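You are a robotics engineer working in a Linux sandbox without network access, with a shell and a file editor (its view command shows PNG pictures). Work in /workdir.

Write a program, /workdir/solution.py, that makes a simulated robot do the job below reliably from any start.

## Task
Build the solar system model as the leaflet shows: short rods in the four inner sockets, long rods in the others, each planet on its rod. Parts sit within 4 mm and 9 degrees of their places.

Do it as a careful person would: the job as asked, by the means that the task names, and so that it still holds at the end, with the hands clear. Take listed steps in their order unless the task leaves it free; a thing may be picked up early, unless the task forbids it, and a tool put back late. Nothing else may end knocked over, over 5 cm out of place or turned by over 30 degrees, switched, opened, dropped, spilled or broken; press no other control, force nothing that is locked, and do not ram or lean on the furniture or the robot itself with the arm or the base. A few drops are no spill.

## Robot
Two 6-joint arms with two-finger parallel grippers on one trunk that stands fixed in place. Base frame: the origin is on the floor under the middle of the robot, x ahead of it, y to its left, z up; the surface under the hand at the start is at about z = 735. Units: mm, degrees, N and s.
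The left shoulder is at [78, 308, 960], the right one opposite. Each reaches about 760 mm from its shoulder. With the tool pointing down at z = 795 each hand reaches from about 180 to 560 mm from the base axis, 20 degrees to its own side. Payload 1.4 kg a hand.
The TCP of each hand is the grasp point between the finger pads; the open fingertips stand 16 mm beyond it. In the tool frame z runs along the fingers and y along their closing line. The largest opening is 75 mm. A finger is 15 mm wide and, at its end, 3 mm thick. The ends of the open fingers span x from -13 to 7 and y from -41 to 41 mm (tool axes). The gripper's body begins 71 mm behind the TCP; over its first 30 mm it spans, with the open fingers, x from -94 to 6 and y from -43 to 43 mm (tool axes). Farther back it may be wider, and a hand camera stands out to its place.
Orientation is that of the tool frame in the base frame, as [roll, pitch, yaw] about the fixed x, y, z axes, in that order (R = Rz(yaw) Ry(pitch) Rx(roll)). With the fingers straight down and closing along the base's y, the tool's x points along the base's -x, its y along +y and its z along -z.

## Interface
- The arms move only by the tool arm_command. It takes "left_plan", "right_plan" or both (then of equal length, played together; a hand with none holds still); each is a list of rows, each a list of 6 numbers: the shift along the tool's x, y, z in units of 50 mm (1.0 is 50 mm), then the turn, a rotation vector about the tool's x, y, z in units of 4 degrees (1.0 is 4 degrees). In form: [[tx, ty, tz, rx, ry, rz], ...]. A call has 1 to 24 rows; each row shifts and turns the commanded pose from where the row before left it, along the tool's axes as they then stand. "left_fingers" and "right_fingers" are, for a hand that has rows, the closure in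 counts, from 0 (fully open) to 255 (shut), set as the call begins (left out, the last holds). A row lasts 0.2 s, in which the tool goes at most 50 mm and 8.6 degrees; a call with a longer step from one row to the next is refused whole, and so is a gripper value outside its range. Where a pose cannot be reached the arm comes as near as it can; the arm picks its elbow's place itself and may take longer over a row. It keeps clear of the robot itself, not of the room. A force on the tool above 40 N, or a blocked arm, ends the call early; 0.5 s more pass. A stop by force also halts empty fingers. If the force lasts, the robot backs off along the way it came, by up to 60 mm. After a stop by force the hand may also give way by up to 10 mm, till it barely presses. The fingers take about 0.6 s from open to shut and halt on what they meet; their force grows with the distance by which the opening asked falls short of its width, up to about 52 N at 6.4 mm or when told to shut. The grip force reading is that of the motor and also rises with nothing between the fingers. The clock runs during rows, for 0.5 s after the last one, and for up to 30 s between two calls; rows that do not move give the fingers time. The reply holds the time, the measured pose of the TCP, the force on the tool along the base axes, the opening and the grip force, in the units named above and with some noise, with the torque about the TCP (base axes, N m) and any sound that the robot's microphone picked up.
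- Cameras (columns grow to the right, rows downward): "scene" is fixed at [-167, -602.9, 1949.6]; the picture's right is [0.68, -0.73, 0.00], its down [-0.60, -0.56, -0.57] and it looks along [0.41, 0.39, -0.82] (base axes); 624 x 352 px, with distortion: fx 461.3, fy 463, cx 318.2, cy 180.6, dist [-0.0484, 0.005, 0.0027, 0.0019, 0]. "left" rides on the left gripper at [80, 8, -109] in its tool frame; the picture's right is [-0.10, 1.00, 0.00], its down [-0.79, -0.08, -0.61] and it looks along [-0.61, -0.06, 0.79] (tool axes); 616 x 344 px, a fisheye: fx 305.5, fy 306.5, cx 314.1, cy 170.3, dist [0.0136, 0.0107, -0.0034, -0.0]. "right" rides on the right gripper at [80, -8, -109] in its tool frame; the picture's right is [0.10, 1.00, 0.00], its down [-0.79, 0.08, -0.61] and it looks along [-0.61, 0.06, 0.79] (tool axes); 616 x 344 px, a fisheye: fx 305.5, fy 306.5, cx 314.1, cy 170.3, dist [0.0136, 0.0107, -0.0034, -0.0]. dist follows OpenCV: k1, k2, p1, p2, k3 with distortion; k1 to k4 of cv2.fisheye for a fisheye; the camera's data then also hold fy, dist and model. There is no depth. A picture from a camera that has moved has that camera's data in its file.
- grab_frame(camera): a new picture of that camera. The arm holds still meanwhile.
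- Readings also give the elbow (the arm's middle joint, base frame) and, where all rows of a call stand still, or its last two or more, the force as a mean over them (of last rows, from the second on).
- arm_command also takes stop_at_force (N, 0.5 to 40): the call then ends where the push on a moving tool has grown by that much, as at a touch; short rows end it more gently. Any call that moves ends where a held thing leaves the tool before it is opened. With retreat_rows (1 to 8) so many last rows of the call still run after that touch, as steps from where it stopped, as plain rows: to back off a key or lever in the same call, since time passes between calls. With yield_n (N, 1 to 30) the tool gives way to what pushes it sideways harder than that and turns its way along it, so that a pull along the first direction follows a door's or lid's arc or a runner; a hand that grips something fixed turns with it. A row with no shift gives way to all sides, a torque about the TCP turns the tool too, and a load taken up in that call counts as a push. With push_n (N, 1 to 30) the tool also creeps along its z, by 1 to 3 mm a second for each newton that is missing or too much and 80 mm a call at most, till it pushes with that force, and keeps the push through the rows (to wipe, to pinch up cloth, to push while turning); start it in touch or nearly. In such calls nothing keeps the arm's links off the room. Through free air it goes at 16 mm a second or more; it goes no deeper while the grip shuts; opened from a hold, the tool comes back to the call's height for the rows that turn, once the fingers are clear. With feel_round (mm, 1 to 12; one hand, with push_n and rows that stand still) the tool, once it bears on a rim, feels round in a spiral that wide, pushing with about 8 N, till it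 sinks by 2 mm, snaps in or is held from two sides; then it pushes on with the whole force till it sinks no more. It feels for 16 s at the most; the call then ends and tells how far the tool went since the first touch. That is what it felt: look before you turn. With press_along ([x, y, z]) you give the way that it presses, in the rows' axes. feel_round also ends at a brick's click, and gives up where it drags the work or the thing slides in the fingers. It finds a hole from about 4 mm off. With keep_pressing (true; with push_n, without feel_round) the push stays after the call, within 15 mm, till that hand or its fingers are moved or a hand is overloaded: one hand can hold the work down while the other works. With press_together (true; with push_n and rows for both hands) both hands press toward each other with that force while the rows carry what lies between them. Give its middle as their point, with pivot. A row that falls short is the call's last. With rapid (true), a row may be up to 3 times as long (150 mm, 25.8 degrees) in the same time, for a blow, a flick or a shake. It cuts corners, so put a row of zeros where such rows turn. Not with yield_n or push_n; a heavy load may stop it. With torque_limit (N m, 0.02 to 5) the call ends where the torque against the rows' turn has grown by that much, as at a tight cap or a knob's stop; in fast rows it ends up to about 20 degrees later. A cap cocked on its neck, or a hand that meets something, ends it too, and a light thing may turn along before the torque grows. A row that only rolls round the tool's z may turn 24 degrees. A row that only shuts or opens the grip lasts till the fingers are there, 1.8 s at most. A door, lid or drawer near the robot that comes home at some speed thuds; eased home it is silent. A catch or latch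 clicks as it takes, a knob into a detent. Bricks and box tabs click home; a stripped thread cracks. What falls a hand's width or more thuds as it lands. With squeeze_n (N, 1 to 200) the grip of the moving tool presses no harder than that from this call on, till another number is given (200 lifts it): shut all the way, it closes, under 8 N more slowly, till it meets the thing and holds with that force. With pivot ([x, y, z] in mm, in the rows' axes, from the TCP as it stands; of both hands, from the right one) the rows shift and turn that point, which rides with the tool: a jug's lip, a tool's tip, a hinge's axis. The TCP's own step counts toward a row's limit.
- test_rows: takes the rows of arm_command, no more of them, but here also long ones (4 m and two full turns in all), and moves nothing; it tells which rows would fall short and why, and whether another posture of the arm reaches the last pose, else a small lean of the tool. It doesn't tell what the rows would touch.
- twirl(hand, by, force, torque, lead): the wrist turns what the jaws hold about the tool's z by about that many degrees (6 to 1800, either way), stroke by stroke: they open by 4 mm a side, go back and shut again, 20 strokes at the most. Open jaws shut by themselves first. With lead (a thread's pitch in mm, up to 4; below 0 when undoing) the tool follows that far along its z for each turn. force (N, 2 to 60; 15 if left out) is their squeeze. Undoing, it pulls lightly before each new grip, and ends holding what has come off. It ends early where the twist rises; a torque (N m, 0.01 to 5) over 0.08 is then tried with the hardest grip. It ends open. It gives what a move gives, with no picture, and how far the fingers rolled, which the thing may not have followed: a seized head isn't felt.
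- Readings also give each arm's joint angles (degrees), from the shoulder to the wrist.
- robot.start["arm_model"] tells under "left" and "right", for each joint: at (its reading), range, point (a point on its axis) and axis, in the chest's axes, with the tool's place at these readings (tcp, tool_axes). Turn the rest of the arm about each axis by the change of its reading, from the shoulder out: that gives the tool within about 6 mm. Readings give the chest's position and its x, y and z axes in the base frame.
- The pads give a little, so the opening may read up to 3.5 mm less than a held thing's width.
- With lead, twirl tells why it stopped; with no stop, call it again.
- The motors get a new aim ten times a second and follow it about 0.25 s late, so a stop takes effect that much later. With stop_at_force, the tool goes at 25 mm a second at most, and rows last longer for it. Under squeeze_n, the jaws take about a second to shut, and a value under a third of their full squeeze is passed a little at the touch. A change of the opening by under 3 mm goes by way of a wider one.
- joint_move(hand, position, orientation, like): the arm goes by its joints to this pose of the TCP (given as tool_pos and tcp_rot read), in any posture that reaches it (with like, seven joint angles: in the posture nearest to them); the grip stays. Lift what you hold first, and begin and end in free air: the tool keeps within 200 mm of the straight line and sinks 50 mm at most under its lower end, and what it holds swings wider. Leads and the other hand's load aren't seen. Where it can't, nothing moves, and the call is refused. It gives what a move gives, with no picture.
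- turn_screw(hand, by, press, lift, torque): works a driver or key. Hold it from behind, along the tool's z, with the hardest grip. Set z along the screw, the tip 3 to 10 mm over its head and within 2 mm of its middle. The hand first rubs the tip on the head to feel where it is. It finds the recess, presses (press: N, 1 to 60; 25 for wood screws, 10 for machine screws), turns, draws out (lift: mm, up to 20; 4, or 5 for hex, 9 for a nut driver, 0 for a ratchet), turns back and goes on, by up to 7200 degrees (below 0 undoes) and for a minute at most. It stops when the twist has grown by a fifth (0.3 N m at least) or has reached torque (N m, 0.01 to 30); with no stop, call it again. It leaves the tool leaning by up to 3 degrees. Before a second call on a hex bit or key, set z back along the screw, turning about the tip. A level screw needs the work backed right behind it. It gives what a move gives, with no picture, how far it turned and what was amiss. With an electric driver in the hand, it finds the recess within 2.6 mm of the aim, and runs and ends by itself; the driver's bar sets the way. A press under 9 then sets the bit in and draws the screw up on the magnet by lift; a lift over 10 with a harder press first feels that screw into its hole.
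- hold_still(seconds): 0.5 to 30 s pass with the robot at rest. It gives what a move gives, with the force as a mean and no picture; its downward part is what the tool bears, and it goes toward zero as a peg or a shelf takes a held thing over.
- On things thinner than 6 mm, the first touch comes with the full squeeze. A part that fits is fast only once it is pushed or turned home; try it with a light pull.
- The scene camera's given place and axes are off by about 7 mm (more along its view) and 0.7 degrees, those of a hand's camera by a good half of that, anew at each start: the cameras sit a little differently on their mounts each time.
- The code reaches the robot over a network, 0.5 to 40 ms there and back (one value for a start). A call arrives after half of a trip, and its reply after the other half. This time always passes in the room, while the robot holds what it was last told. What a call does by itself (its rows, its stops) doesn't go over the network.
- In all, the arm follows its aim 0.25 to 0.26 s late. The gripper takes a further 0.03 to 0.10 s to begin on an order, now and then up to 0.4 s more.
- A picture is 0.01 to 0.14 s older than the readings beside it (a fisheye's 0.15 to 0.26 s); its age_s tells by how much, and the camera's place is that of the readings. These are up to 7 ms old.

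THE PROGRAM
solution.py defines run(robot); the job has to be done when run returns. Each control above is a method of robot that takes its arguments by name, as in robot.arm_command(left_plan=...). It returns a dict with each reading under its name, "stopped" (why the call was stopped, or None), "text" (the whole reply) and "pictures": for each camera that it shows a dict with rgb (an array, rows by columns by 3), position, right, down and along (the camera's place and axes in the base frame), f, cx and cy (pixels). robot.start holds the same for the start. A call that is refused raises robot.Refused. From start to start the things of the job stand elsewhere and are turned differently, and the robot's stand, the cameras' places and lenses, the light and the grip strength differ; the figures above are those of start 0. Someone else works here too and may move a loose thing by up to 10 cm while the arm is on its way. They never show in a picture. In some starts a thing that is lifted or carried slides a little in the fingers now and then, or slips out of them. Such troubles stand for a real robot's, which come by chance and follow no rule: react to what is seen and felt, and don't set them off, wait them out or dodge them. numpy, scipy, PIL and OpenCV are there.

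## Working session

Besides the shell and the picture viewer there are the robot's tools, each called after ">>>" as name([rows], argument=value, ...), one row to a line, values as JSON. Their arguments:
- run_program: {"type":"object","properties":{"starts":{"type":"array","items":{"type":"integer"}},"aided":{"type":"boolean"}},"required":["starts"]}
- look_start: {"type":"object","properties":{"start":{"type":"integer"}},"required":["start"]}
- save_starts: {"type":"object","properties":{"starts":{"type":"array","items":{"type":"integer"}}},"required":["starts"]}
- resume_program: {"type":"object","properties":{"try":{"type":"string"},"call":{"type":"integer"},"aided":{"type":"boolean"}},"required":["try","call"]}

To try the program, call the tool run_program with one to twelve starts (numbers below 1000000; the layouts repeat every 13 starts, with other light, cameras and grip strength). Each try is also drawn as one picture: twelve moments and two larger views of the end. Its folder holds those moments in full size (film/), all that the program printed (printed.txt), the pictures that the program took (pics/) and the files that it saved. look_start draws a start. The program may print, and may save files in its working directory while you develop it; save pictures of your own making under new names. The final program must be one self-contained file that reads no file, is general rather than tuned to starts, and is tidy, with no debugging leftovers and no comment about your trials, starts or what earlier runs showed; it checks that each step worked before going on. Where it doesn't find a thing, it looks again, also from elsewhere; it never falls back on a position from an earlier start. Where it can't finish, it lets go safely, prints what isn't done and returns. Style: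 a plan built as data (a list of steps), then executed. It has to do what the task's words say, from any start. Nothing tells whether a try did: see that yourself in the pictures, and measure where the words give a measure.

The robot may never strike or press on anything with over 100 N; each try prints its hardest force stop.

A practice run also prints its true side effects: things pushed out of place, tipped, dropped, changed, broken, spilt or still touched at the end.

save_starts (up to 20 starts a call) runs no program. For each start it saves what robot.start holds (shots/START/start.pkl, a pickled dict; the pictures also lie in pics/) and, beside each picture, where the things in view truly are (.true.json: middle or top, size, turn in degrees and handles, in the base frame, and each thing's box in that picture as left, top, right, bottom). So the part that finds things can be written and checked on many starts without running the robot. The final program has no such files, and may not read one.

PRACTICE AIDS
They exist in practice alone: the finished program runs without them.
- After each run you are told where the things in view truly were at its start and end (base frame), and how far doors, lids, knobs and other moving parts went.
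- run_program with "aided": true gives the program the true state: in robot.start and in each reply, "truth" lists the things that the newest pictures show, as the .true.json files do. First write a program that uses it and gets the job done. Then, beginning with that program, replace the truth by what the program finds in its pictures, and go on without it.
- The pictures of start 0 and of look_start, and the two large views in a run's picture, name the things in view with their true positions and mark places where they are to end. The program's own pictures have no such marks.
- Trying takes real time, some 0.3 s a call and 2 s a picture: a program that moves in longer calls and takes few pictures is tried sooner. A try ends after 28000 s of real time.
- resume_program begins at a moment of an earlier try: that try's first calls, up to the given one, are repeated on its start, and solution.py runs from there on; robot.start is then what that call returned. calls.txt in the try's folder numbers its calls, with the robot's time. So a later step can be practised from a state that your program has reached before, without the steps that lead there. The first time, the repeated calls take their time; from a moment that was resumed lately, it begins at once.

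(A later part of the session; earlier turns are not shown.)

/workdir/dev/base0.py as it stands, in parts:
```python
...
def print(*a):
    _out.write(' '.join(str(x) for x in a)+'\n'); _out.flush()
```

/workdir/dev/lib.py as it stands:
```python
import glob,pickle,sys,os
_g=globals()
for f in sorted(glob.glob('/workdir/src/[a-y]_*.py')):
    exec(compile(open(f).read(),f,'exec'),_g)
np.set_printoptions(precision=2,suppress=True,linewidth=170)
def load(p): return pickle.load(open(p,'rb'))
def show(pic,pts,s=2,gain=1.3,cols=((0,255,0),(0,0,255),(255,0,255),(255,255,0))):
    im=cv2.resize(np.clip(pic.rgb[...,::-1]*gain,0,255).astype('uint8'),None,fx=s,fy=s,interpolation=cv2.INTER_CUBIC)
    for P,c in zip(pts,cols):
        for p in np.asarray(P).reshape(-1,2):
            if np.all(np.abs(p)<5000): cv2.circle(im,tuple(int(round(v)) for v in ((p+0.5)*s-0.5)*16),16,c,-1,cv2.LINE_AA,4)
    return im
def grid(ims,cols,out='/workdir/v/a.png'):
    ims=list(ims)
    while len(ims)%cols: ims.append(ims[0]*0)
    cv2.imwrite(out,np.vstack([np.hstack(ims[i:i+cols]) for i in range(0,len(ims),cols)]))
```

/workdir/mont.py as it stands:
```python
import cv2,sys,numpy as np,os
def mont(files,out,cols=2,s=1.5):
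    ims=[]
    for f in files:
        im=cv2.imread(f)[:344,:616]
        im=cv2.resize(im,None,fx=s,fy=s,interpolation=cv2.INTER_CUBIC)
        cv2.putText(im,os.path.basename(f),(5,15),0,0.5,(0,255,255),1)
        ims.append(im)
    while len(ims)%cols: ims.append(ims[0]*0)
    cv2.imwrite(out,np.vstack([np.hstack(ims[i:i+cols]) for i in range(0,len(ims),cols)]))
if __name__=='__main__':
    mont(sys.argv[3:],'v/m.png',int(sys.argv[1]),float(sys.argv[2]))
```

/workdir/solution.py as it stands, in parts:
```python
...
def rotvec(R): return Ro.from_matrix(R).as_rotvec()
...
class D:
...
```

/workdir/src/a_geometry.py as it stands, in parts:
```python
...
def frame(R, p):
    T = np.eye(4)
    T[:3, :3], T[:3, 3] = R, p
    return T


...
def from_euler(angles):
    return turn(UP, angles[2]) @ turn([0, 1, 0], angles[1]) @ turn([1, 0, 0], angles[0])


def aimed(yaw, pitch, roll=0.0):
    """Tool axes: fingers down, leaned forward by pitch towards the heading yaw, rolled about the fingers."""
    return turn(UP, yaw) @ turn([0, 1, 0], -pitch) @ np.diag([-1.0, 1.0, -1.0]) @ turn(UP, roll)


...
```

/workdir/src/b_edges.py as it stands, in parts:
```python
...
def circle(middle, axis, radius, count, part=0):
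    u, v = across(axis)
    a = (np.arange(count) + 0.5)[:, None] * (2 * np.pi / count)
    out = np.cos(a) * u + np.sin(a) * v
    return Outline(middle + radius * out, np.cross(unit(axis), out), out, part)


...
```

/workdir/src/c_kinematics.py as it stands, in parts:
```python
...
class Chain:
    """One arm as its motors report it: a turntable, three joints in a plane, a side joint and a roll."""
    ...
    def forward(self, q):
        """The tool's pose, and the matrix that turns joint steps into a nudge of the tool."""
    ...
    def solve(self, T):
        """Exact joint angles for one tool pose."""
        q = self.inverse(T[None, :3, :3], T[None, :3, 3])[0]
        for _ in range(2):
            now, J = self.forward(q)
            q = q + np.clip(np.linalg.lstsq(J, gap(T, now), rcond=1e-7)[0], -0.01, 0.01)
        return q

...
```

View /workdir/v/m.png

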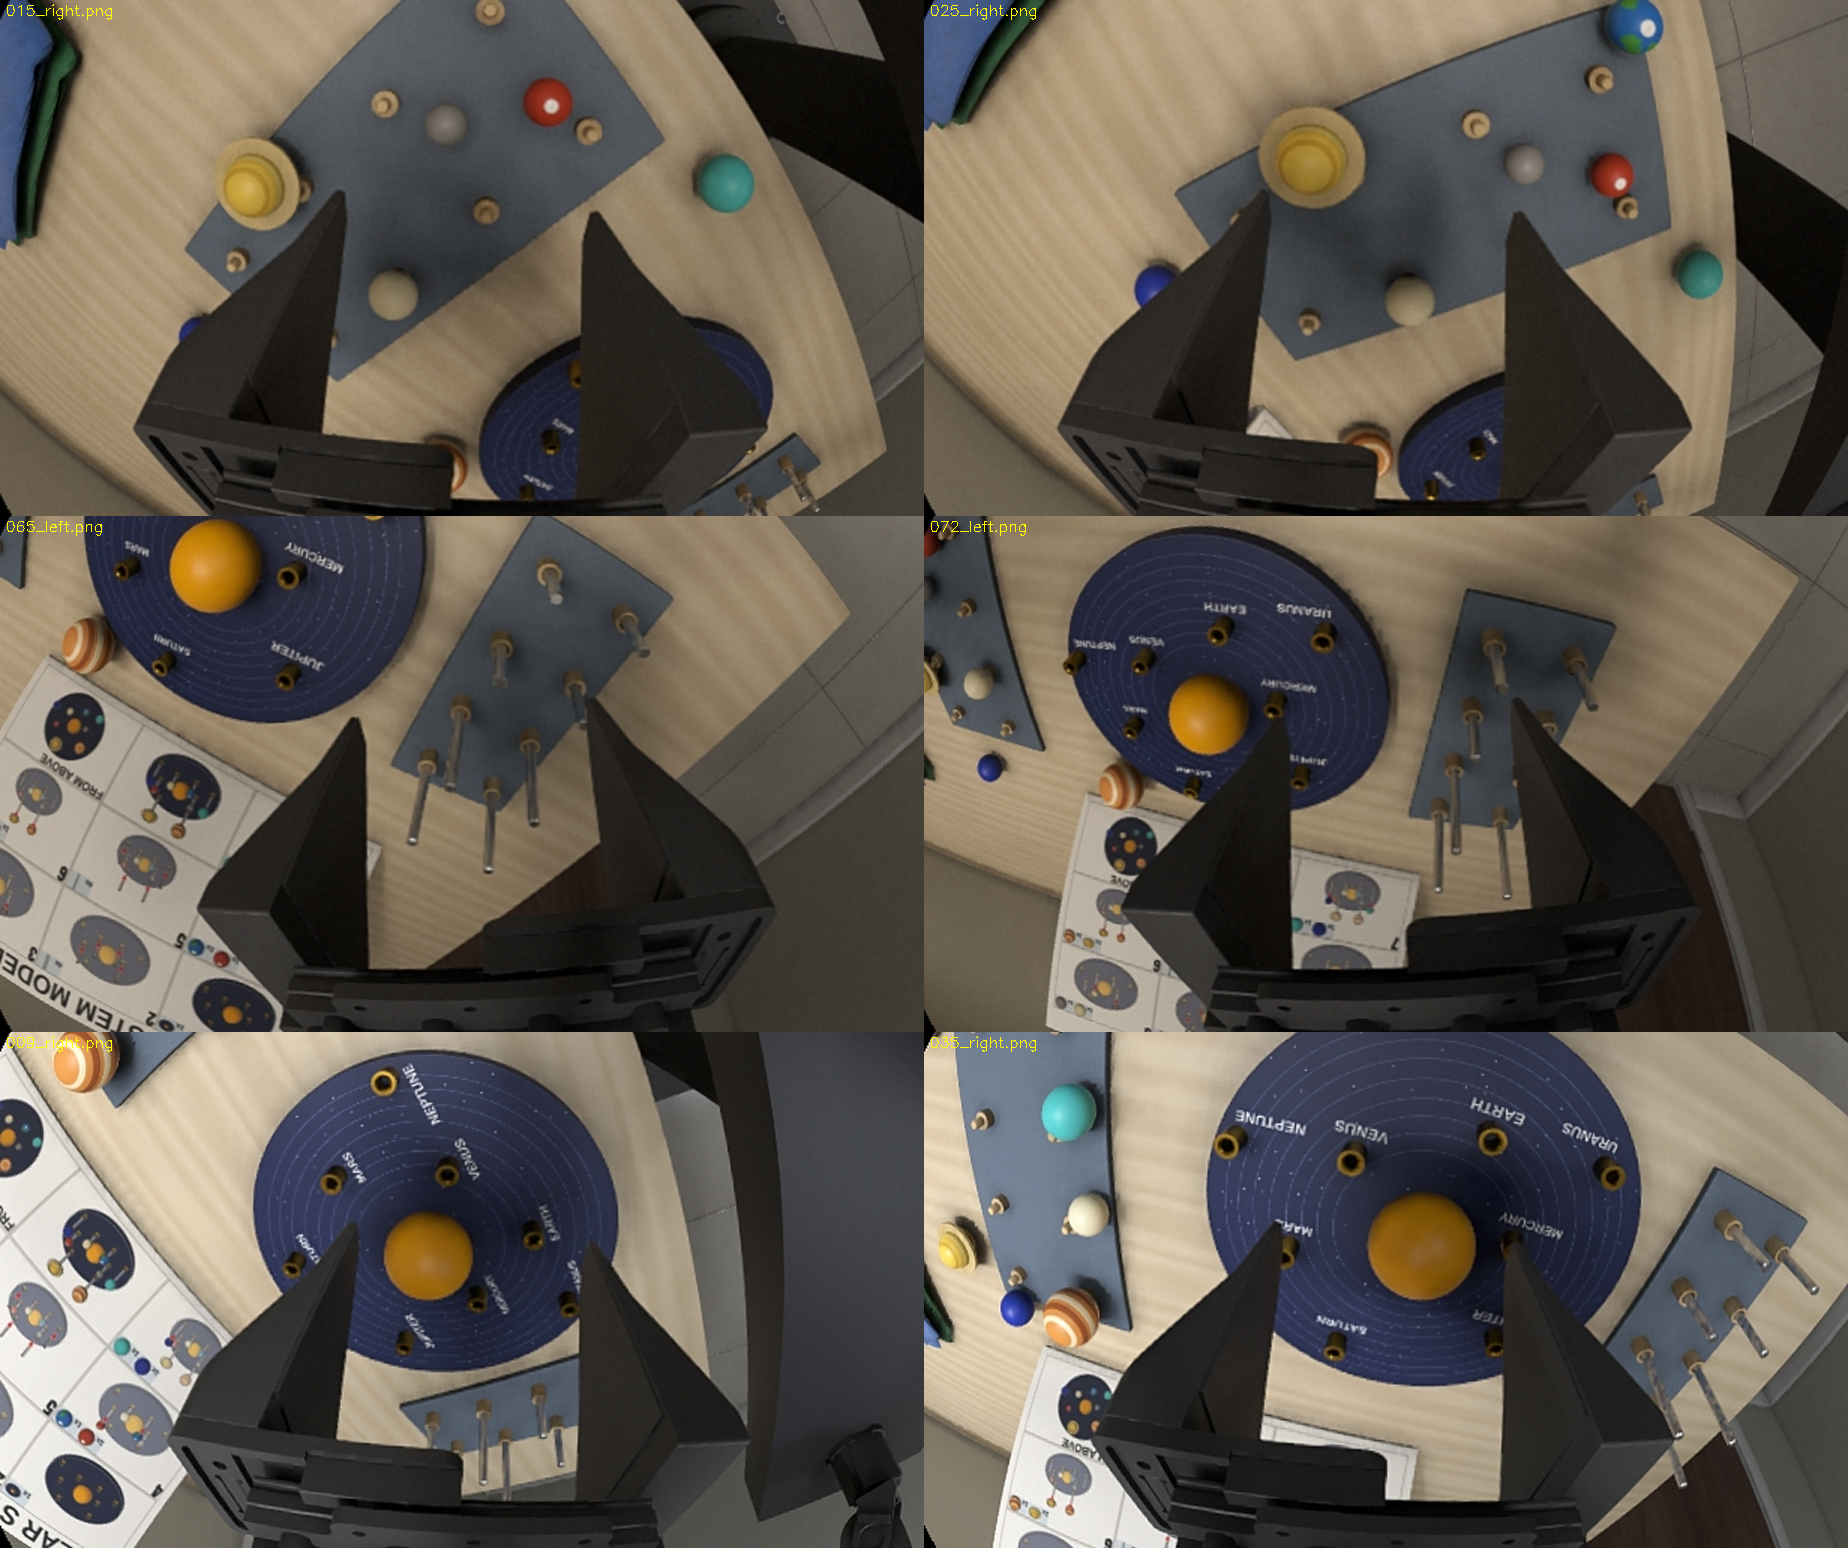

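```bash
cd /workdir; cat > dev/build.sh <<'E'
#!/bin/bash
# usage: build.sh probe.py  -> library + dev helpers + probe ; no argument -> the final program
cd /workdir
if [ -z "$1" ]; then cat src/[a-z]_*.py > solution.py; else cat src/[a-z]_*.py dev/hook.py "$@" > solution.py; fi
python3 -c "import ast;ast.parse(open('/workdir/solution.py').read())" && wc -l solution.py
E
chmod +x dev/build.sh
cat > dev/hook.py <<'E'

import pickle, time, traceback
np.set_printoptions(precision=2,suppress=True,linewidth=200)
_out=open('out.txt','w')
def log(*a):
    _out.write(' '.join(str(x) for x in a)+'\n'); _out.flush()
E
cat > dev/p4.py <<'E'
def run(robot):
    rng=np.random.default_rng(1); L=[]
    for h,sy in(('left',1),('right',-1)):
        ch=Chain(robot.start['arm_model'][h],np.array([0,0,960.]))
        for pos,yaw,pitch in (((400,sy*330,900),0,10),((480,sy*60,930),-sy*25,30)):
            aim=frame(aimed(yaw,pitch),pos)
            r=robot.joint_move(hand=h,position=list(map(float,pos)),orientation=[float(v) for v in __import__('scipy.spatial.transform',fromlist=['x']).Rotation.from_matrix(aim[:3,:3]).as_euler('xyz',degrees=True)])
            log(r['text'])
            q0=ch.solve(aim); q=q0.copy()
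            def rec(r,n): 
                rd=frame(from_euler(r[h+'_tcp_rot']),r[h+'_tool_pos'])
                L.append((h,pitch,n,np.degrees(q),np.degrees(ch.solve(rd)),r[h+'_force'],r['time']))
            rec(r,0)
            sg=np.ones(6)
            for k in range(36):
                flip=rng.random(6)<0.3; sg=np.where(flip,-sg,sg); sg=np.where(np.abs(q-q0)>np.radians(2.5),-np.sign(q-q0),sg)
                d=sg*np.radians(rng.choice([0.1,0.3,0.6,1.2,2.0],6)); n=int(rng.choice([1,3,6]))
                if k%9==8: d*=0
                rows=[]
                for i in range(n):
                    T=ch.forward(q+d*(i+1)/n)[0]; D=inv(aim)@T; aim=T
                    rows.append([*map(float,D[:3,3]/50),*map(float,np.degrees(rotvec(D[:3,:3]))/4)])
                q=q+d
                r=robot.arm_command(**{h+'_plan':rows}); rec(r,n)
        robot.joint_move(hand=h,position=[300,sy*420,1000],orientation=[180,0,180])
    pickle.dump(L,open('log.pkl','wb'))
E
dev/build.sh dev/p4.py
```

```text
562 solution.py
```

>>> run_program(starts=[1,8], aided=true)

```text
start 1: the program ran to its end; ended at 182 s after 150 calls; force stops 0; side effects: none; picture: runs/006_start1/film.png
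truly, at the start (base frame, mm): solar system base middle [501.0, 130.0, 766.0], turned -94.0 degrees; short rod middle [422.0, 392.0, 773.0], turned -92.0 degrees; small grey planet middle [364.0, -242.0, 754.0], turned 11.0 degrees; short rod middle [420.0, 332.0, 773.0], turned -92.0 degrees; cream planet middle [678.0, -149.0, 750.0], turned 117.0 degrees; short rod middle [482.0, 390.0, 773.0], turned -92.0 degrees; blue and green planet middle [345.0, -194.0, 758.0], turned -71.0 degrees; short rod middle [480.0, 330.0, 773.0], turned -92.0 degrees; red planet middle [372.0, -45.0, 747.0], turned -19.0 degrees; long rod middle [542.0, 389.0, 790.0], turned -92.0 degrees; striped orange planet middle [572.0, -113.0, 768.0], turned 31.0 degrees; long rod middle [540.0, 329.0, 790.0], turned -92.0 degrees; ringed yellow planet middle [631.0, -284.0, 754.0], turned 77.0 degrees; long rod middle [602.0, 387.0, 790.0], turned -92.0 degrees; teal planet middle [411.0, -180.0, 761.0], turned -112.0 degrees; long rod middle [600.0, 327.0, 790.0], turned -92.0 degrees
truly, at the end (base frame, mm): solar system base middle [501.0, 130.0, 766.0], turned -94.0 degrees; short rod middle [422.0, 392.0, 773.0], turned -92.0 degrees; small grey planet middle [364.0, -242.0, 754.0], turned 11.0 degrees; short rod middle [420.0, 332.0, 773.0], turned -92.0 degrees; cream planet middle [678.0, -149.0, 750.0], turned 117.0 degrees; short rod middle [482.0, 390.0, 773.0], turned -92.0 degrees; blue and green planet middle [345.0, -194.0, 758.0], turned -71.0 degrees; short rod middle [480.0, 330.0, 773.0], turned -92.0 degrees; red planet middle [372.0, -45.0, 747.0], turned -21.0 degrees; long rod middle [542.0, 389.0, 790.0], turned -92.0 degrees; striped orange planet middle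 [572.0, -113.0, 768.0], turned 31.0 degrees; long rod middle [540.0, 329.0, 790.0], turned -92.0 degrees; ringed yellow planet middle [631.0, -284.0, 754.0], turned 77.0 degrees; long rod middle [602.0, 387.0, 790.0], turned -92.0 degrees; teal planet middle [411.0, -180.0, 761.0], turned -112.0 degrees; long rod middle [600.0, 327.0, 790.0], turned -92.0 degrees

start 8: the program ran to its end; ended at 182 s after 150 calls; force stops 0; side effects: none; picture: runs/006_start8/film.png
truly, at the start (base frame, mm): solar system base middle [406.0, 79.0, 766.0], turned -93.0 degrees; short rod middle [316.0, 342.0, 773.0], turned -89.0 degrees; small grey planet middle [309.0, -222.0, 754.0], turned 30.0 degrees; short rod middle [317.0, 282.0, 773.0], turned -89.0 degrees; cream planet middle [564.0, -257.0, 750.0], turned 72.0 degrees; short rod middle [376.0, 343.0, 773.0], turned -89.0 degrees; blue and green planet middle [258.0, -270.0, 758.0], turned 107.0 degrees; short rod middle [377.0, 283.0, 773.0], turned -89.0 degrees; red planet middle [232.0, -333.0, 748.0], turned -59.0 degrees; long rod middle [436.0, 344.0, 790.0], turned -89.0 degrees; striped orange planet middle [541.0, -152.0, 768.0], turned -178.0 degrees; long rod middle [437.0, 285.0, 790.0], turned -89.0 degrees; ringed yellow planet middle [542.0, -334.0, 754.0], turned -6.0 degrees; long rod middle [496.0, 346.0, 790.0], turned -89.0 degrees; teal planet middle [250.0, -120.0, 753.0], turned 129.0 degrees; long rod middle [497.0, 286.0, 790.0], turned -89.0 degrees
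truly, at the end (base frame, mm): solar system base middle [406.0, 79.0, 766.0], turned -93.0 degrees; short rod middle [316.0, 342.0, 773.0], turned -89.0 degrees; small grey planet middle [309.0, -222.0, 754.0], turned 30.0 degrees; short rod middle [317.0, 282.0, 773.0], turned -89.0 degrees; cream planet middle [564.0, -257.0, 750.0], turned 72.0 degrees; short rod middle [376.0, 343.0, 773.0], turned -89.0 degrees; blue and green planet middle [258.0, -270.0, 758.0], turned 107.0 degrees; short rod middle [377.0, 283.0, 773.0], turned -89.0 degrees; red planet middle [232.0, -333.0, 748.0], turned -59.0 degrees; long rod middle [436.0, 344.0, 790.0], turned -89.0 degrees; striped orange planet middle [541.0, -152.0, 768.0], turned -178.0 degrees; long rod middle [437.0, 285.0, 790.0], turned -89.0 degrees; ringed yellow planet middle [542.0, -334.0, 754.0], turned -6.0 degrees; long rod middle [496.0, 346.0, 790.0], turned -89.0 degrees; teal planet middle [250.0, -120.0, 753.0], turned 129.0 degrees; long rod middle [497.0, 286.0, 790.0], turned -89.0 degrees
```

```bash
cd /workdir; cat runs/006_start1/out.txt | head -30; cat > dev/j1.py <<'E'
from lib import *
import matplotlib; matplotlib.use('Agg'); import matplotlib.pyplot as plt
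fig,ax=plt.subplots(4,6,figsize=(20,12))
for si,st in enumerate((1,8)):
    L=load(f'runs/006_start{st}/log.pkl')
    for g in range(4):
        S=L[37*g:37*g+37]; c=np.array([s[3] for s in S]); r=np.array([s[4] for s in S]); n=np.array([s[2] for s in S])
        for j in range(6):
            ax[si*2+g//2,j].scatter(np.diff(r[:,j]),(c-r)[1:,j],c=['rb'[g%2]]*36,s=n[1:]*8); ax[si*2+g//2,j].grid(True)
plt.tight_layout(); plt.savefig('v/a.png',dpi=80)
E
python3 dev/j1.py
```

```text
time: 1.2
left_tool_pos: [401.1, 333.3, 905.9]
left_tcp_rot: [179.6, 10.9, 179.9]
left_force: [-0.1, 0.3, 1.3]
left_torque: [0.03, 0.06, -0.04]
left_gripper_width: 75.0
left_finger_force: 0.0
left_joint angles: [-5.3, 16.8, 0.0, 101.4, 51.0, 89.4, -5.3]
left_elbow: [156.1, 309.0, 1213.2]
right_tool_pos: [271.6, -20.3, 960.1]
right_tcp_rot: [179.1, 0.0, -179.7]
right_force: [-0.7, 0.1, 0.3]
right_torque: [0.03, 0.01, -0.01]
right_gripper_width: 75.0
right_finger_force: 0.2
right_joint angles: [47.3, 23.2, 0.0, 81.0, 75.1, 89.4, 47.0]
right_elbow: [144.0, -209.1, 1203.1]
chest position: [-0.2, 0.0, 960.0]
chest axes: [[1.0, -0.0001, 0.0], [0.0001, 1.0, 0.0], [0.0, 0.0, 1.0]]
time: 43.6
left_tool_pos: [476.9, 60.6, 930.6]
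left_tcp_rot: [-179.5, 29.8, 154.8]
left_force: [-6.3, 2.6, -2.6]
left_torque: [-0.07, -0.01, -0.07]
left_gripper_width: 75.0
left_finger_force: 0.0
left_joint angles: [30.2, 29.2, 0.0, 81.2, 39.8, 92.0, 4.3]
left_elbow: [188.8, 225.0, 1190.1]
right_tool_pos: [271.6, -20.3, 960.1]
right_tcp_rot: [179.1, 0.0, -179.7]Traceback (most recent call last):
  File "/workdir/dev/j1.py", line 2, in <module>
    import matplotlib; matplotlib.use('Agg'); import matplotlib.pyplot as plt
    ^^^^^^^^^^^^^^^^^
ModuleNotFoundError: No module named 'matplotlib'
```

```bash
cd /workdir; cat >> dev/lib.py <<'E'
def plot(series,w=300,h=220,title='',lim=None):
    im=np.full((h,w,3),255,'uint8'); A=np.concatenate([np.column_stack(s[:2]) for s in series]); lo,hi=A.min(0),A.max(0)
    if lim is not None: lo,hi=np.array(lim[0],float),np.array(lim[1],float)
    f=lambda p:tuple(int(v) for v in ((p[0]-lo[0])/(hi[0]-lo[0]+1e-9)*(w-20)+10,h-10-(p[1]-lo[1])/(hi[1]-lo[1]+1e-9)*(h-30)))
    cv2.line(im,f((lo[0],0)),f((hi[0],0)),(200,200,200));cv2.line(im,f((0,lo[1])),f((0,hi[1])),(200,200,200))
    for s,c in zip(series,((0,0,255),(255,0,0),(0,160,0),(0,0,0),(255,0,255),(0,160,255))):
        for p in zip(*s[:2]): cv2.circle(im,f(p),2,c,-1)
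    cv2.putText(im,f'{title} x{lo[0]:.1f}..{hi[0]:.1f} y{lo[1]:.1f}..{hi[1]:.1f}',(4,12),0,.4,(0,0,0)); cv2.rectangle(im,(0,0),(w-1,h-1),(0,0,0)); return im
E
cat > dev/j1.py <<'E'
from lib import *
ims=[]
for si,st in enumerate((1,8)):
    L=load(f'runs/006_start{st}/log.pkl')
    for hh in range(2):
      for j in range(6):
        ser=[]
        for g in (2*hh,2*hh+1):
            S=L[37*g:37*g+37]; c=np.array([s[3] for s in S]); r=np.array([s[4] for s in S]); n=np.array([s[2] for s in S])
            ser.append((np.diff(r[:,j]),(c-r)[1:,j]))
        ims.append(plot(ser,title=f'{st} {hh} J{j+1}',lim=((-2.2,-1.5),(2.2,1.5))))
grid(ims,6)
E
python3 dev/j1.py
```

```text
(no output)
```

View /workdir/v/a.png

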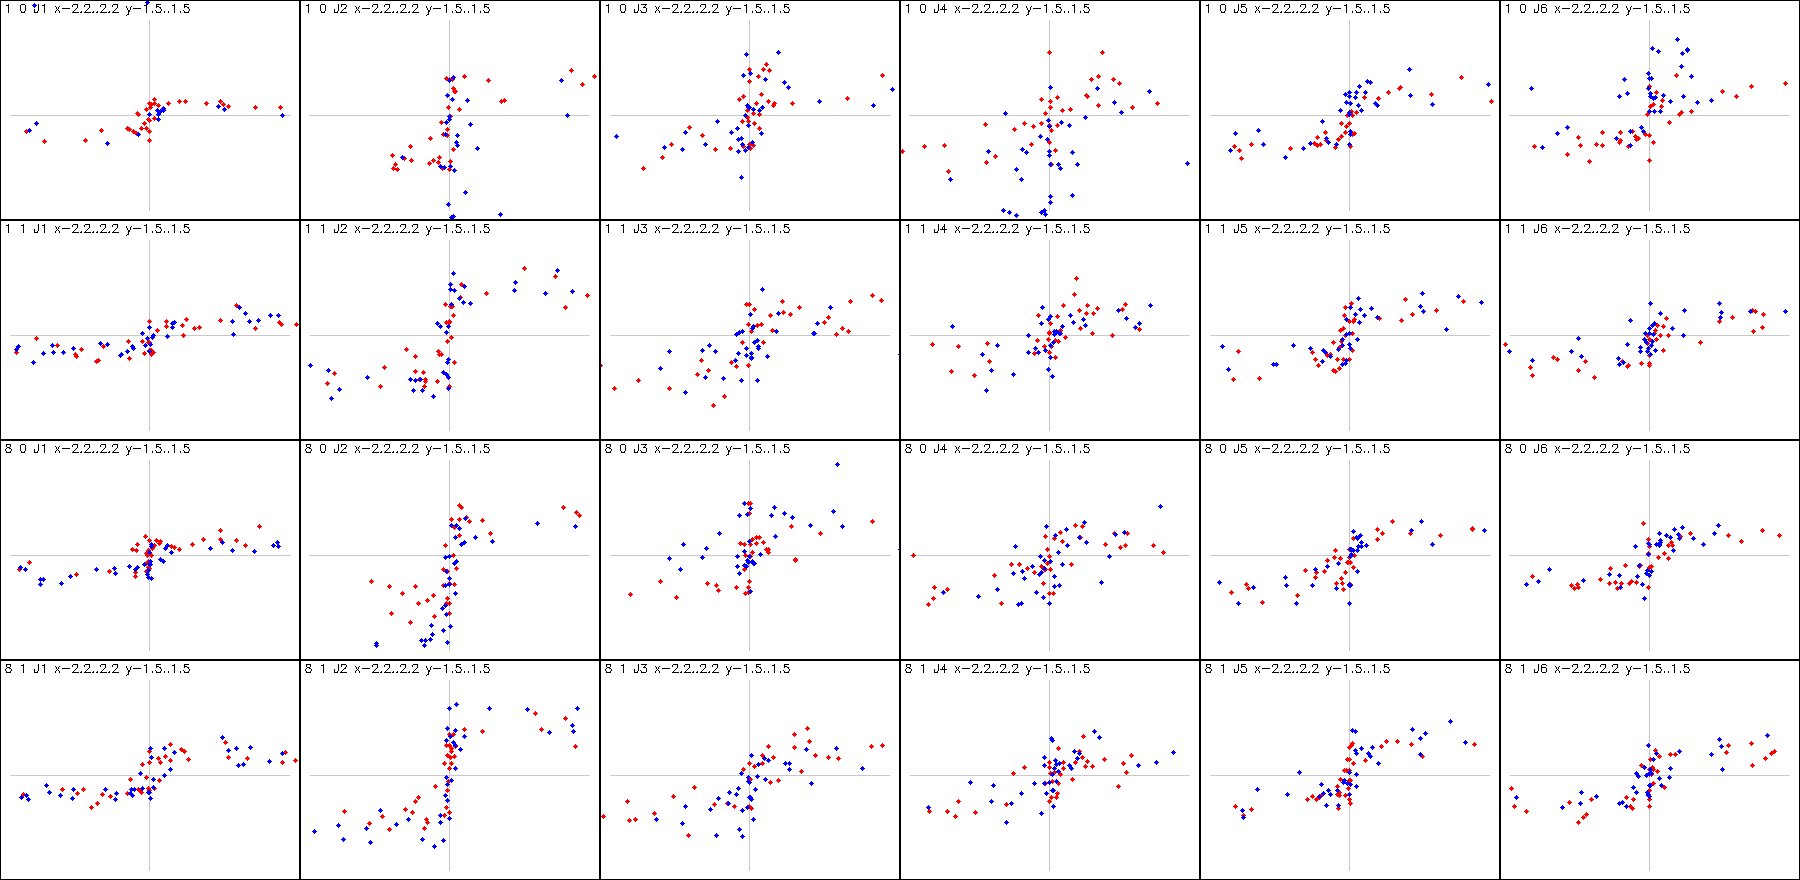

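```bash
cd /workdir; cat > dev/j2.py <<'E'
from lib import *
for st,g in ((1,2),(8,1)):
    L=load(f'runs/006_start{st}/log.pkl')
    S=L[37*g:37*g+37]; c=np.array([s[3] for s in S]); r=np.array([s[4] for s in S]); n=np.array([s[2] for s in S])
    for k in range(1,37): print(n[k],'dc',c[k]-c[k-1],'dr',r[k]-r[k-1],'lag',c[k]-r[k],np.array(S[k][5]),round(S[k][6]-S[k-1][6],1))
    print()
E
python3 dev/j2.py; sed -n 1,12p runs/006_start1/calls.txt | cut -c1-250
```

```text
6 dc [ 1.2 -0.3  2.   1.2  1.2 -1.2] dr [ 0.51 -0.38  2.06  0.57  0.46 -1.01] lag [ 0.15 -0.7   0.55  0.33  0.26 -0.42] [ 3.  -0.5 -0.1] 1.8
1 dc [-2.  -2.   2.  -0.6  0.1 -2. ] dr [-1.79 -1.93  1.92  0.09 -0.08 -2.27] lag [-0.06 -0.77  0.62 -0.35  0.44 -0.14] [ 3.1 -0.4  0.6] 0.7
1 dc [-1.2  0.3 -2.   1.2  0.6  0.3] dr [-0.83 -0.17 -0.41  0.47  0.81  0.16] lag [-0.42 -0.3  -0.97  0.38  0.23 -0.01] [-0.3  0.5 -1.5] 0.7
6 dc [-1.2 -0.6 -2.  -2.  -0.6  2. ] dr [-1.46 -0.68 -2.13 -1.44 -0.26  1.61] lag [-0.17 -0.22 -0.84 -0.18 -0.11  0.38] [-0.4  0.7 -0.8] 1.7
3 dc [ 2.   1.2 -0.6 -1.2  0.1 -0.1] dr [ 1.36  0.19 -0.82 -0.95 -0.11  0.29] lag [ 0.47  0.79 -0.62 -0.42  0.1  -0.01] [-3.9 -1.  -0.3] 1.2
3 dc [ 2.   2.  -0.6  0.6  1.2  0.1] dr [ 2.3   2.17 -0.65  0.    0.98  0.06] lag [ 0.17  0.62 -0.56  0.18  0.32  0.03] [-3.2 -0.1  0.4] 1.1
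1 dc [-0.6  0.1 -0.6 -2.  -0.1  2. ] dr [-0.34  0.22 -0.76 -1.19 -0.09  1.66] lag [-0.1   0.51 -0.41 -0.64  0.31  0.37] [-1.5 -0.6 -0.3] 0.7
3 dc [-1.2 -0.1 -0.3  0.1  2.   1.2] dr [-1.07 -0.08 -0.21 -0.25  1.78  1.3 ] lag [-0.23  0.49 -0.5  -0.29  0.53  0.27] [-0.5  0.9 -0.9] 1.2
1 dc [0. 0. 0. 0. 0. 0.] dr [ 0.02  0.03 -0.02 -0.01  0.03  0.11] lag [-0.24  0.46 -0.48 -0.28  0.5   0.16] [-2.   1.2 -1.4] 0.8
3 dc [ 2.  -2.  -2.   0.3 -1.2 -2. ] dr [ 1.65 -1.02 -1.76 -0.01 -0.17 -1.45] lag [ 0.1  -0.52 -0.72  0.03 -0.53 -0.39] [ 2.5 -0.4 -0.6] 1.1
3 dc [ 0.1 -0.6  1.2 -0.3 -2.  -2. ] dr [ 0.12 -0.54  0.07 -0.09 -1.82 -1.87] lag [ 0.08 -0.58  0.41 -0.18 -0.71 -0.52] [ 4.3 -0.1  0.3] 1.1
6 dc [-0.3 -0.3  1.2  0.3  0.1 -0.3] dr [-0.12 -0.54  1.55 -0.19 -0.31 -0.33] lag [-0.1  -0.34  0.06  0.31 -0.3  -0.49] [ 2.7  0.4 -0.5] 1.8
1 dc [-0.6 -0.6 -0.3  0.1  0.1 -2. ] dr [-0.33 -0.2  -0.12  0.12  0.04 -1.84] lag [-0.37 -0.74 -0.12  0.29 -0.24 -0.64] [ 0.6  0.7 -0.9] 0.7
1 dc [-2.   0.3 -0.6  1.2  0.3  0.6] dr [-2.1  -0.13 -0.28  1.41  0.04 -0.04] lag [-0.28 -0.31 -0.44  0.08  0.02 -0.01] [-3.6  0.3 -1.6] 0.7
3 dc [-0.1  0.3  2.  -1.2  0.3  0.1] dr [-0.09  0.03  1.46 -0.99  0.07 -0.01] lag [-0.29 -0.04  0.1  -0.13  0.24  0.1 ] [2.8 0.1 1.6] 1.1
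6 dc [-1.2 -0.1  2.  -2.   1.2  2. ] dr [-1.15 -0.04  1.58 -1.55  0.88  1.79] lag [-0.34 -0.1   0.52 -0.58  0.57  0.32] [ 2.  -0.1  1.2] 1.7
6 dc [ 0.1  0.6 -0.1  0.3 -0.3 -0.3] dr [ 0.    0.04  0.35 -0.19  0.05  0.09] lag [-0.24  0.46  0.07 -0.09  0.22 -0.08] [-0.1  0.2  0.9] 1.8
1 dc [0. 0. 0. 0. 0. 0.] dr [ 0.    0.01  0.02 -0.02  0.    0.  ] lag [-0.24  0.45  0.05 -0.07  0.22 -0.08] [-0.1 -0.1  1.1] 0.7
3 dc [ 0.1  0.3  0.3  0.3 -0.3 -0.1] dr [-0.02  0.17  0.19  0.16 -0.15 -0.04] lag [-0.12  0.59  0.17  0.07  0.07 -0.14] [-1.2  0.4  0.6] 1.1
1 dc [ 0.6  2.   1.2  0.6 -0.3  0.3] dr [ 0.26  1.66  1.17  0.21 -0.13  0.08] lag [ 0.22  0.93  0.19  0.46 -0.1   0.08] [ 0.9 -1.2  1.4] 0.8
3 dc [ 0.3  0.3 -0.1  0.6 -2.   0.6] dr [ 0.52  0.57  0.21  0.6  -1.42  0.79] lag [-0.    0.66 -0.12  0.46 -0.68 -0.11] [-1.1 -0.3  0. ] 1.1
6 dc [-1.2 -0.3 -2.   1.2 -0.3  2. ] dr [-0.81  0.05 -1.27  1.19 -0.49  1.77] lag [-0.4   0.31 -0.85  0.48 -0.49  0.12] [-1.3  1.  -0.2] 1.7
6 dc [ 1.2 -0.1 -2.   0.1 -0.1  1.2] dr [ 0.7  -0.01 -2.36  0.48 -0.19  1.1 ] lag [ 0.1   0.22 -0.49  0.1  -0.39  0.22] [-3.6 -0.1 -0.5] 1.7
1 dc [ 0.3  2.  -1.2  1.2 -0.1  0.3] dr [ 0.27  1.17 -0.58  0.41 -0.1   0.25] lag [ 0.14  1.05 -1.11  0.89 -0.39  0.27] [-3.7  0.6 -0.4] 0.8
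6 dc [ 1.2  1.2 -2.   0.1 -0.3 -0.3] dr [ 1.11  1.81 -2.78  0.99 -0.36  0.21] lag [ 0.23  0.43 -0.32 -0.   -0.33 -0.24] [-0.4  0.4  0.1] 1.7
6 dc [ 2.  -0.3  0.6 -2.  -0.6 -0.6] dr [ 2.03 -0.06  0.12 -1.84 -0.55 -0.35] lag [ 0.19  0.19  0.15 -0.16 -0.38 -0.49] [ 1.4 -0.6  1.6] 1.7
1 dc [0. 0. 0. 0. 0. 0.] dr [-0.02 -0.   -0.02  0.02 -0.   -0.01] lag [ 0.21  0.19  0.17 -0.18 -0.38 -0.48] [ 1.3 -1.   0.3] 0.7
3 dc [ 0.6 -1.2  1.2  1.2  0.3 -1.2] dr [ 0.57 -0.42  1.36  0.38 -0.07 -1.12] lag [ 0.24 -0.59  0.01  0.64 -0.01 -0.56] [ 0.1 -1.  -0.7] 1.2
1 dc [ 2.  -0.6  1.2 -0.6 -2.  -0.3] dr [ 2.07 -0.48  0.77  0.14 -1.76 -0.43] lag [ 0.17 -0.71  0.44 -0.1  -0.25 -0.43] [-0.2 -1.  -1.7] 0.7
1 dc [-0.3 -1.2  0.6  0.1  2.   0.1] dr [-0.01 -1.1   0.51  0.09  1.37 -0.  ] lag [-0.12 -0.81  0.53 -0.09  0.38 -0.32] [ 6.7 -0.3 -0.1] 0.7
6 dc [-0.1 -0.3  0.1  0.3 -1.2  2. ] dr [ 0.06 -0.39  0.32  0.25 -0.26  1.62] lag [-0.27 -0.73  0.32 -0.04 -0.56  0.05] [ 4.4  0.2 -1.2] 1.7
3 dc [-1.2  0.3  1.2  1.2 -0.3  0.3] dr [-1.16 -0.17  1.24  0.75 -0.58  0.22] lag [-0.31 -0.25  0.28  0.41 -0.27  0.13] [3.3 0.7 0.4] 1.2
1 dc [-0.6 -0.1  0.6  0.6 -0.1 -2. ] dr [-0.73  0.08  0.52  0.68 -0.17 -1.52] lag [-0.19 -0.43  0.36  0.33 -0.2  -0.35] [1.2 1.4 0.7] 0.7
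6 dc [-0.1 -2.   0.6  1.2 -0.6 -1.2] dr [ 0.02 -1.82  0.64  1.14 -0.23 -0.88] lag [-0.3  -0.61  0.32  0.4  -0.57 -0.67] [ 2.3  1.4 -0.2] 1.7
3 dc [ 1.2 -0.6  0.1  0.3  0.6  0.1] dr [ 0.77 -0.4  -0.06  0.67 -0.   -0.13] lag [ 0.13 -0.81  0.48  0.03  0.03 -0.44] [ 2.2 -0.2 -0.2] 1.1
1 dc [0. 0. 0. 0. 0. 0.] dr [0. 0. 0. 0. 0. 0.] lag [ 0.13 -0.81  0.48  0.03  0.03 -0.44] [ 3.1 -0.9 -0.1] 0.8

6 dc [-2.  -0.3  0.6  1.2  2.   0.3] dr [-1.96  0.23 -0.48  1.02  2.12  0.16] lag [-0.23  0.2   0.35  0.32  0.38  0.33] [-2.3  0.9 -0.7] 1.7
6 dc [-2.  -1.2 -0.6  0.1  0.1  0.6] dr [-2.03 -0.06 -0.08  0.27  0.17  0.5 ] lag [-0.2  -0.94 -0.17  0.15  0.31  0.43] [ 0.9 -0.8 -1.4] 1.7
6 dc [ 0.3 -0.6 -0.3  0.6  0.1 -1.2] dr [ 0.21 -0.28 -0.17  0.47  0.25 -0.08] lag [-0.11 -1.26 -0.3   0.28  0.16 -0.69] [ 0.6 -0.6 -2.1] 1.8
6 dc [ 0.3  0.3 -2.   0.1  1.2  0.6] dr [ 0.03 -0.11 -2.54  0.82  0.97 -0.23] lag [ 0.16 -0.85  0.24 -0.44  0.38  0.14] [ 2.3 -1.5 -0.3] 1.7
3 dc [ 1.2  0.3 -0.3  1.2 -2.   0.3] dr [ 1.3  -0.06  0.04  0.57 -0.85  0.36] lag [ 0.07 -0.48 -0.1   0.19 -0.77  0.08] [-1.1  1.2 -1.2] 1.1
1 dc [ 0.1  0.1  2.  -0.6 -0.6 -0.6] dr [ 0.03 -0.01  1.46 -0.54 -1.02 -0.19] lag [ 0.14 -0.38  0.44  0.13 -0.35 -0.33] [ 6.2 -2.5  1.7] 0.7
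1 dc [-1.2  0.3  2.  -0.3  2.  -0.6] dr [-0.84  0.06  2.36 -0.15  1.12 -0.63] lag [-0.23 -0.14  0.08 -0.02  0.53 -0.3 ] [ 3.5 -1.8  0.4] 0.7
6 dc [ 0.6  2.  -0.3 -1.2 -2.   0.6] dr [ 0.34  1.37 -0.19 -0.45 -1.    0.15] lag [ 0.04  0.49 -0.03 -0.77 -0.48  0.15] [-1.3  0.6  0.2] 1.8
6 dc [0. 0. 0. 0. 0. 0.] dr [-0.01  0.02 -0.01 -0.01 -0.   -0.01] lag [ 0.04  0.47 -0.02 -0.76 -0.48  0.16] [-1.3  1.2 -0.9] 1.7
6 dc [ 0.3  0.1  1.2 -0.1 -0.6  1.2] dr [ 0.24  0.11  0.54 -0.57 -0.6   1.02] lag [ 0.11  0.46  0.65 -0.29 -0.48  0.34] [ 1.  -0.8  0.9] 1.7
3 dc [-0.6 -0.1  0.3  1.2 -0.3  0.6] dr [-0.32  0.09  0.33  0.94 -0.54  0.68] lag [-0.17  0.27  0.62 -0.03 -0.24  0.26] [ 2.  -1.7  1. ] 1.1
3 dc [ 0.6 -0.3 -1.2 -0.3 -0.3 -0.6] dr [ 0.27 -0.   -0.69  0.15 -0.36 -0.05] lag [ 0.15 -0.02  0.1  -0.48 -0.18 -0.29] [ 1.2 -1.7  0.5] 1.2
6 dc [ 2.  -0.3  0.1  2.  -0.3 -0.3] dr [ 2.01 -0.06 -0.01  1.17  0.   -0.12] lag [ 0.14 -0.27  0.21  0.35 -0.49 -0.47] [-0.4  1.6 -1.1] 1.7
6 dc [ 1.2 -0.6  1.2 -0.3 -2.   1.2] dr [ 1.15 -0.07  0.94  0.2  -2.05  0.46] lag [ 0.2  -0.8   0.47 -0.15 -0.44  0.26] [ 4.1 -2.   0.5] 1.7
3 dc [ 2.  -0.6 -0.3 -0.3  0.3  0.1] dr [ 2.   -0.29  0.17 -0.27  0.12  0.16] lag [ 0.2  -1.11  0.   -0.18 -0.26  0.2 ] [ 4.4 -1.3 -0.3] 1.1
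3 dc [-0.3  0.6  2.  -0.6  0.3  0.1] dr [ 0.    0.09  1.32 -0.41  0.02  0.14] lag [-0.1  -0.6   0.68 -0.37  0.01  0.16] [-0.8  1.3 -0.2] 1.2
1 dc [-2.   0.6 -2.  -0.1  0.1  0.1] dr [-1.72  0.11 -1.26 -0.16  0.02  0.1 ] lag [-0.38 -0.11 -0.06 -0.31  0.09  0.17] [-4.7  2.2 -1.5] 0.7
6 dc [0. 0. 0. 0. 0. 0.] dr [-0.02 -0.07  0.07 -0.09  0.   -0.02] lag [-0.36 -0.04 -0.13 -0.22  0.09  0.19] [-2.7  1.4 -1.2] 1.7
1 dc [ 0.1  0.6  0.6 -0.6  0.1 -2. ] dr [-0.02  0.15 -0.16 -0.22  0.12 -1.58] lag [-0.24  0.42  0.63 -0.6   0.07 -0.23] [-1.2  0.9  1.1] 0.7
3 dc [ 0.1  2.  -1.2 -0.1  0.3 -1.2] dr [ 0.01  1.97  0.01 -0.44  0.1  -1.04] lag [-0.15  0.45 -0.57 -0.26  0.27 -0.4 ] [-3.4  2.6 -1. ] 1.2
6 dc [ 1.2 -0.1 -0.3 -2.   1.2 -2. ] dr [ 0.95  0.18 -1.05 -1.67  1.3  -1.94] lag [ 0.1   0.16  0.17 -0.59  0.17 -0.46] [-1.7  1.   0. ] 1.7
6 dc [ 2.  -2.  -0.3 -1.2  0.1  2. ] dr [ 1.95 -0.41 -0.04 -1.13  0.13  1.08] lag [ 0.16 -1.43 -0.08 -0.66  0.14  0.46] [ 0.2  0.8 -1.6] 1.7
1 dc [-2.   0.3 -0.3 -0.1  0.3  0.1] dr [-1.4   0.   -0.2  -0.09  0.16  0.26] lag [-0.45 -1.13 -0.19 -0.67  0.29  0.3 ] [-2.4  1.5 -0.6] 0.7
1 dc [ 0.1 -0.6 -0.6 -0.6 -0.6  0.1] dr [-0.04 -0.38 -0.74 -0.49 -0.18  0.17] lag [-0.3  -1.35 -0.04 -0.78 -0.14  0.23] [-2.5  2.7 -3. ] 0.7
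3 dc [ 2.  -1.2 -0.1 -0.6 -0.6 -1.2] dr [ 1.65 -1.16 -0.03 -0.83 -0.21 -0.46] lag [ 0.05 -1.39 -0.12 -0.55 -0.53 -0.51] [-0.2 -0.1 -2.4] 1.2
6 dc [-0.3 -1.2 -1.2  1.2 -2.  -0.3] dr [-0.09 -1.16 -1.09  0.26 -1.76 -0.48] lag [-0.15 -1.43 -0.23  0.4  -0.77 -0.32] [-0.2  0.3 -2.3] 1.7
1 dc [0. 0. 0. 0. 0. 0.] dr [-0.   -0.04 -0.05  0.09 -0.   -0.  ] lag [-0.15 -1.39 -0.18  0.3  -0.77 -0.32] [ 0.5  0.2 -0.1] 0.7
1 dc [-0.3  0.1  0.1  0.1  0.3  0.3] dr [-0.23 -0.1   0.05 -0.05 -0.01 -0.02] lag [-0.23 -1.19 -0.13  0.46 -0.46  0.  ] [ 1.2 -1.1  0. ] 0.7
1 dc [-0.6  2.   0.1  0.6  0.6  0.6] dr [-0.54  0.24 -0.09  0.55  0.06  0.33] lag [-0.29  0.58  0.06  0.51  0.08  0.28] [-5.   3.  -1.6] 0.8
1 dc [-0.1  0.1  1.2  2.  -0.1 -0.6] dr [-0.19  0.4   0.67  1.74  0.01 -0.16] lag [-0.2   0.28  0.59  0.77 -0.03 -0.16] [ 2.2 -1.5  2.6] 0.7
6 dc [-2.   0.6  0.1 -0.6 -2.  -2. ] dr [-1.73  0.67  0.39  0.13 -1.52 -1.75] lag [-0.47  0.21  0.29  0.04 -0.51 -0.42] [-2.4  1.8 -0.7] 1.7
3 dc [-0.3 -2.   0.3 -0.3  0.6  1.2] dr [-0.56 -0.44 -0.04  0.07  0.02  0.38] lag [-0.21 -1.35  0.63 -0.34  0.08  0.4 ] [ 5.1 -3.5  1.8] 1.1
1 dc [ 0.3 -0.3  0.1 -0.1  0.3  0.6] dr [ 0.16 -0.31 -0.08  0.07  0.17  0.83] lag [-0.07 -1.34  0.82 -0.5   0.2   0.17] [ 3.9 -2.   0.3] 0.7
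6 dc [-2.  -2.   2.   0.1  0.1  0.6] dr [-1.68 -1.66  1.38 -0.13  0.17  0.45] lag [-0.39 -1.68  1.44 -0.27  0.13  0.32] [ 2.7 -2.3  0.6] 1.8
6 dc [-1.2  1.2 -0.3  0.1  0.3 -0.6] dr [-1.25 -0.    0.39 -0.08  0.06 -0.04] lag [-0.34 -0.47  0.75 -0.09  0.37 -0.24] [ 1.5 -1.1  0.6] 1.7
6 dc [0. 0. 0. 0. 0. 0.] dr [ 0.03 -0.01  0.01  0.    0.11  0.02] lag [-0.37 -0.46  0.74 -0.1   0.25 -0.26] [ 1.4 -1.2  0.9] 1.7

1 1.2 s joint_move
2 2.0 s arm_command
3 2.7 s arm_command
4 4.4 s arm_command
5 5.5 s arm_command
6 7.3 s arm_command
7 9.0 s arm_command
8 10.1 s arm_command
9 10.8 s arm_command
10 11.6 s arm_command
11 12.3 s arm_command
12 13.0 s arm_command
```

```bash
cd /workdir; cat > dev/j3.py <<'E'
from lib import *
from scipy.optimize import least_squares
G=[]
for st in (1,8):
    L=load(f'runs/006_start{st}/log.pkl'); s=load(f'shots/{st}/start.pkl')
    for g in range(4):
        if (st,g)==(1,1): continue
        S=L[37*g:37*g+37]; c=np.array([s[3] for s in S]); r=np.array([s[4] for s in S]); n=np.array([s[2] for s in S])
        G.append((c,r,n,Chain(s['arm_model'][S[0][0]],np.array([0,0,960.]))))
R=[];C=[]
for c,r,n,ch in G:
    def res(p,j):
        b,w=p; return r[1:,j]-np.clip(r[:-1,j],c[1:,j]-b-w,c[1:,j]-b+w)
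    P=np.array([least_squares(res,[0,.3],args=(j,)).x for j in range(6)])
    E=np.array([res(P[j],j) for j in range(6)]).T
    J=ch.forward(np.radians(r.mean(0)))[1]; X=np.radians(E)@J.T
    print('b',P[:,0],'w',P[:,1],'sd',E.std(0),'cart',X[:,:3].std(0)); R.append(E)
R=np.vstack(R); print(np.corrcoef(R.T)); 
nn=np.concatenate([g[2][1:] for g in G]); dc=np.vstack([np.diff(g[0],axis=0) for g in G])
for k in(1,3,6): print(k,R[nn==k].std(0),np.mean((R*np.sign(dc))[nn==k],0))
for k in(0,.1,.3,.6,1.2,2): print(k,np.array([R[np.abs(np.abs(dc[:,j])-k)<.01,j].std() for j in range(6)]),np.array([(R*np.sign(dc))[np.abs(np.abs(dc[:,j])-k)<.01,j].mean() for j in range(6)]))
print(np.linalg.lstsq(dc,R,rcond=None)[0])
E
python3 dev/j3.py
```

```text
b [-0.06 -0.12 -0.02 -0.02 -0.05 -0.08] w [0.23 0.62 0.49 0.49 0.41 0.37] sd [0.07 0.12 0.18 0.23 0.09 0.16] cart [0.85 0.5  0.69]
b [-0.05  0.03 -0.16  0.01 -0.03 -0.14] w [0.22 0.67 0.49 0.35 0.43 0.32] sd [0.09 0.15 0.19 0.19 0.12 0.12] cart [0.61 0.51 0.76]
b [-0.02 -0.04 -0.15 -0.07  0.04  0.01] w [0.23 0.73 0.35 0.33 0.39 0.3 ] sd [0.09 0.15 0.21 0.18 0.12 0.12] cart [0.65 0.79 1.26]
b [-0.02 -0.06 -0.1  -0.09 -0.03 -0.07] w [0.24 0.67 0.44 0.34 0.4  0.35] sd [0.09 0.14 0.2  0.18 0.13 0.12] cart [0.94 0.55 0.75]
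b [-0.09 -0.49  0.28 -0.15 -0.11 -0.07] w [0.21 0.88 0.35 0.42 0.39 0.34] sd [0.08 0.11 0.24 0.23 0.13 0.11] cart [1.16 0.83 1.27]
b [ 0.01  0.05 -0.1  -0.13  0.01 -0.08] w [0.3  0.69 0.45 0.33 0.43 0.42] sd [0.1  0.12 0.18 0.17 0.09 0.11] cart [0.86 0.65 0.77]
b [ 0.02  0.02 -0.23 -0.03  0.09 -0.01] w [0.31 0.91 0.43 0.39 0.42 0.37] sd [0.11 0.14 0.16 0.16 0.16 0.13] cart [0.7  0.76 1.27]
[[ 1.   -0.06  0.03 -0.04  0.41  0.37]
 [-0.06  1.   -0.46  0.32  0.03 -0.08]
 [ 0.03 -0.46  1.   -0.51  0.08  0.16]
 [-0.04  0.32 -0.51  1.   -0.06 -0.06]
 [ 0.41  0.03  0.08 -0.06  1.    0.27]
 [ 0.37 -0.08  0.16 -0.06  0.27  1.  ]]
1 [0.09 0.13 0.2  0.19 0.1  0.12] [ 0.01 -0.03 -0.03 -0.02  0.01 -0.01]
3 [0.09 0.13 0.16 0.18 0.13 0.11] [ 0.02  0.02 -0.01  0.02 -0.02  0.01]
6 [0.09 0.14 0.21 0.21 0.13 0.13] [ 0.01  0.01 -0.01  0.03  0.03 -0.  ]
0 [0.04 0.09 0.11 0.14 0.06 0.09] [0. 0. 0. 0. 0. 0.]
0.1 [0.07 0.11 0.18 0.19 0.13 0.13] [ 0.03 -0.01 -0.04  0.05  0.03  0.04]
0.3 [0.1  0.1  0.16 0.18 0.11 0.13] [ 0.06 -0.    0.03  0.06  0.05  0.02]
0.6 [0.1  0.14 0.19 0.17 0.11 0.12] [ 0.03  0.03  0.02  0.03  0.04 -0.  ]
1.2 [0.08 0.15 0.23 0.21 0.11 0.12] [-0.02  0.03 -0.07 -0.02  0.01 -0.02]
2 [0.11 0.17 0.25 0.22 0.17 0.13] [-0.02 -0.04 -0.04 -0.08 -0.09 -0.03]
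[[-0.01  0.01 -0.01  0.01 -0.    0.01]
 [ 0.01 -0.01  0.03 -0.03 -0.   -0.  ]
 [ 0.01  0.   -0.02 -0.03  0.01 -0.01]
 [ 0.   -0.02  0.02 -0.03  0.01  0.01]
 [-0.01  0.01 -0.03  0.02 -0.03 -0.01]
 [ 0.   -0.   -0.02  0.02 -0.01 -0.01]]
```

```bash
cd /workdir; python3 mont.py 4 0.75 $(for i in 0 1 2 3 4 5 6 7 8 9 10 11 12; do echo shots/$i/pics/000_right.png; done) $(for i in 0 3 6 7 8 9 10; do echo shots/$i/pics/000_left.png; done)
```

```text
(no output)
```

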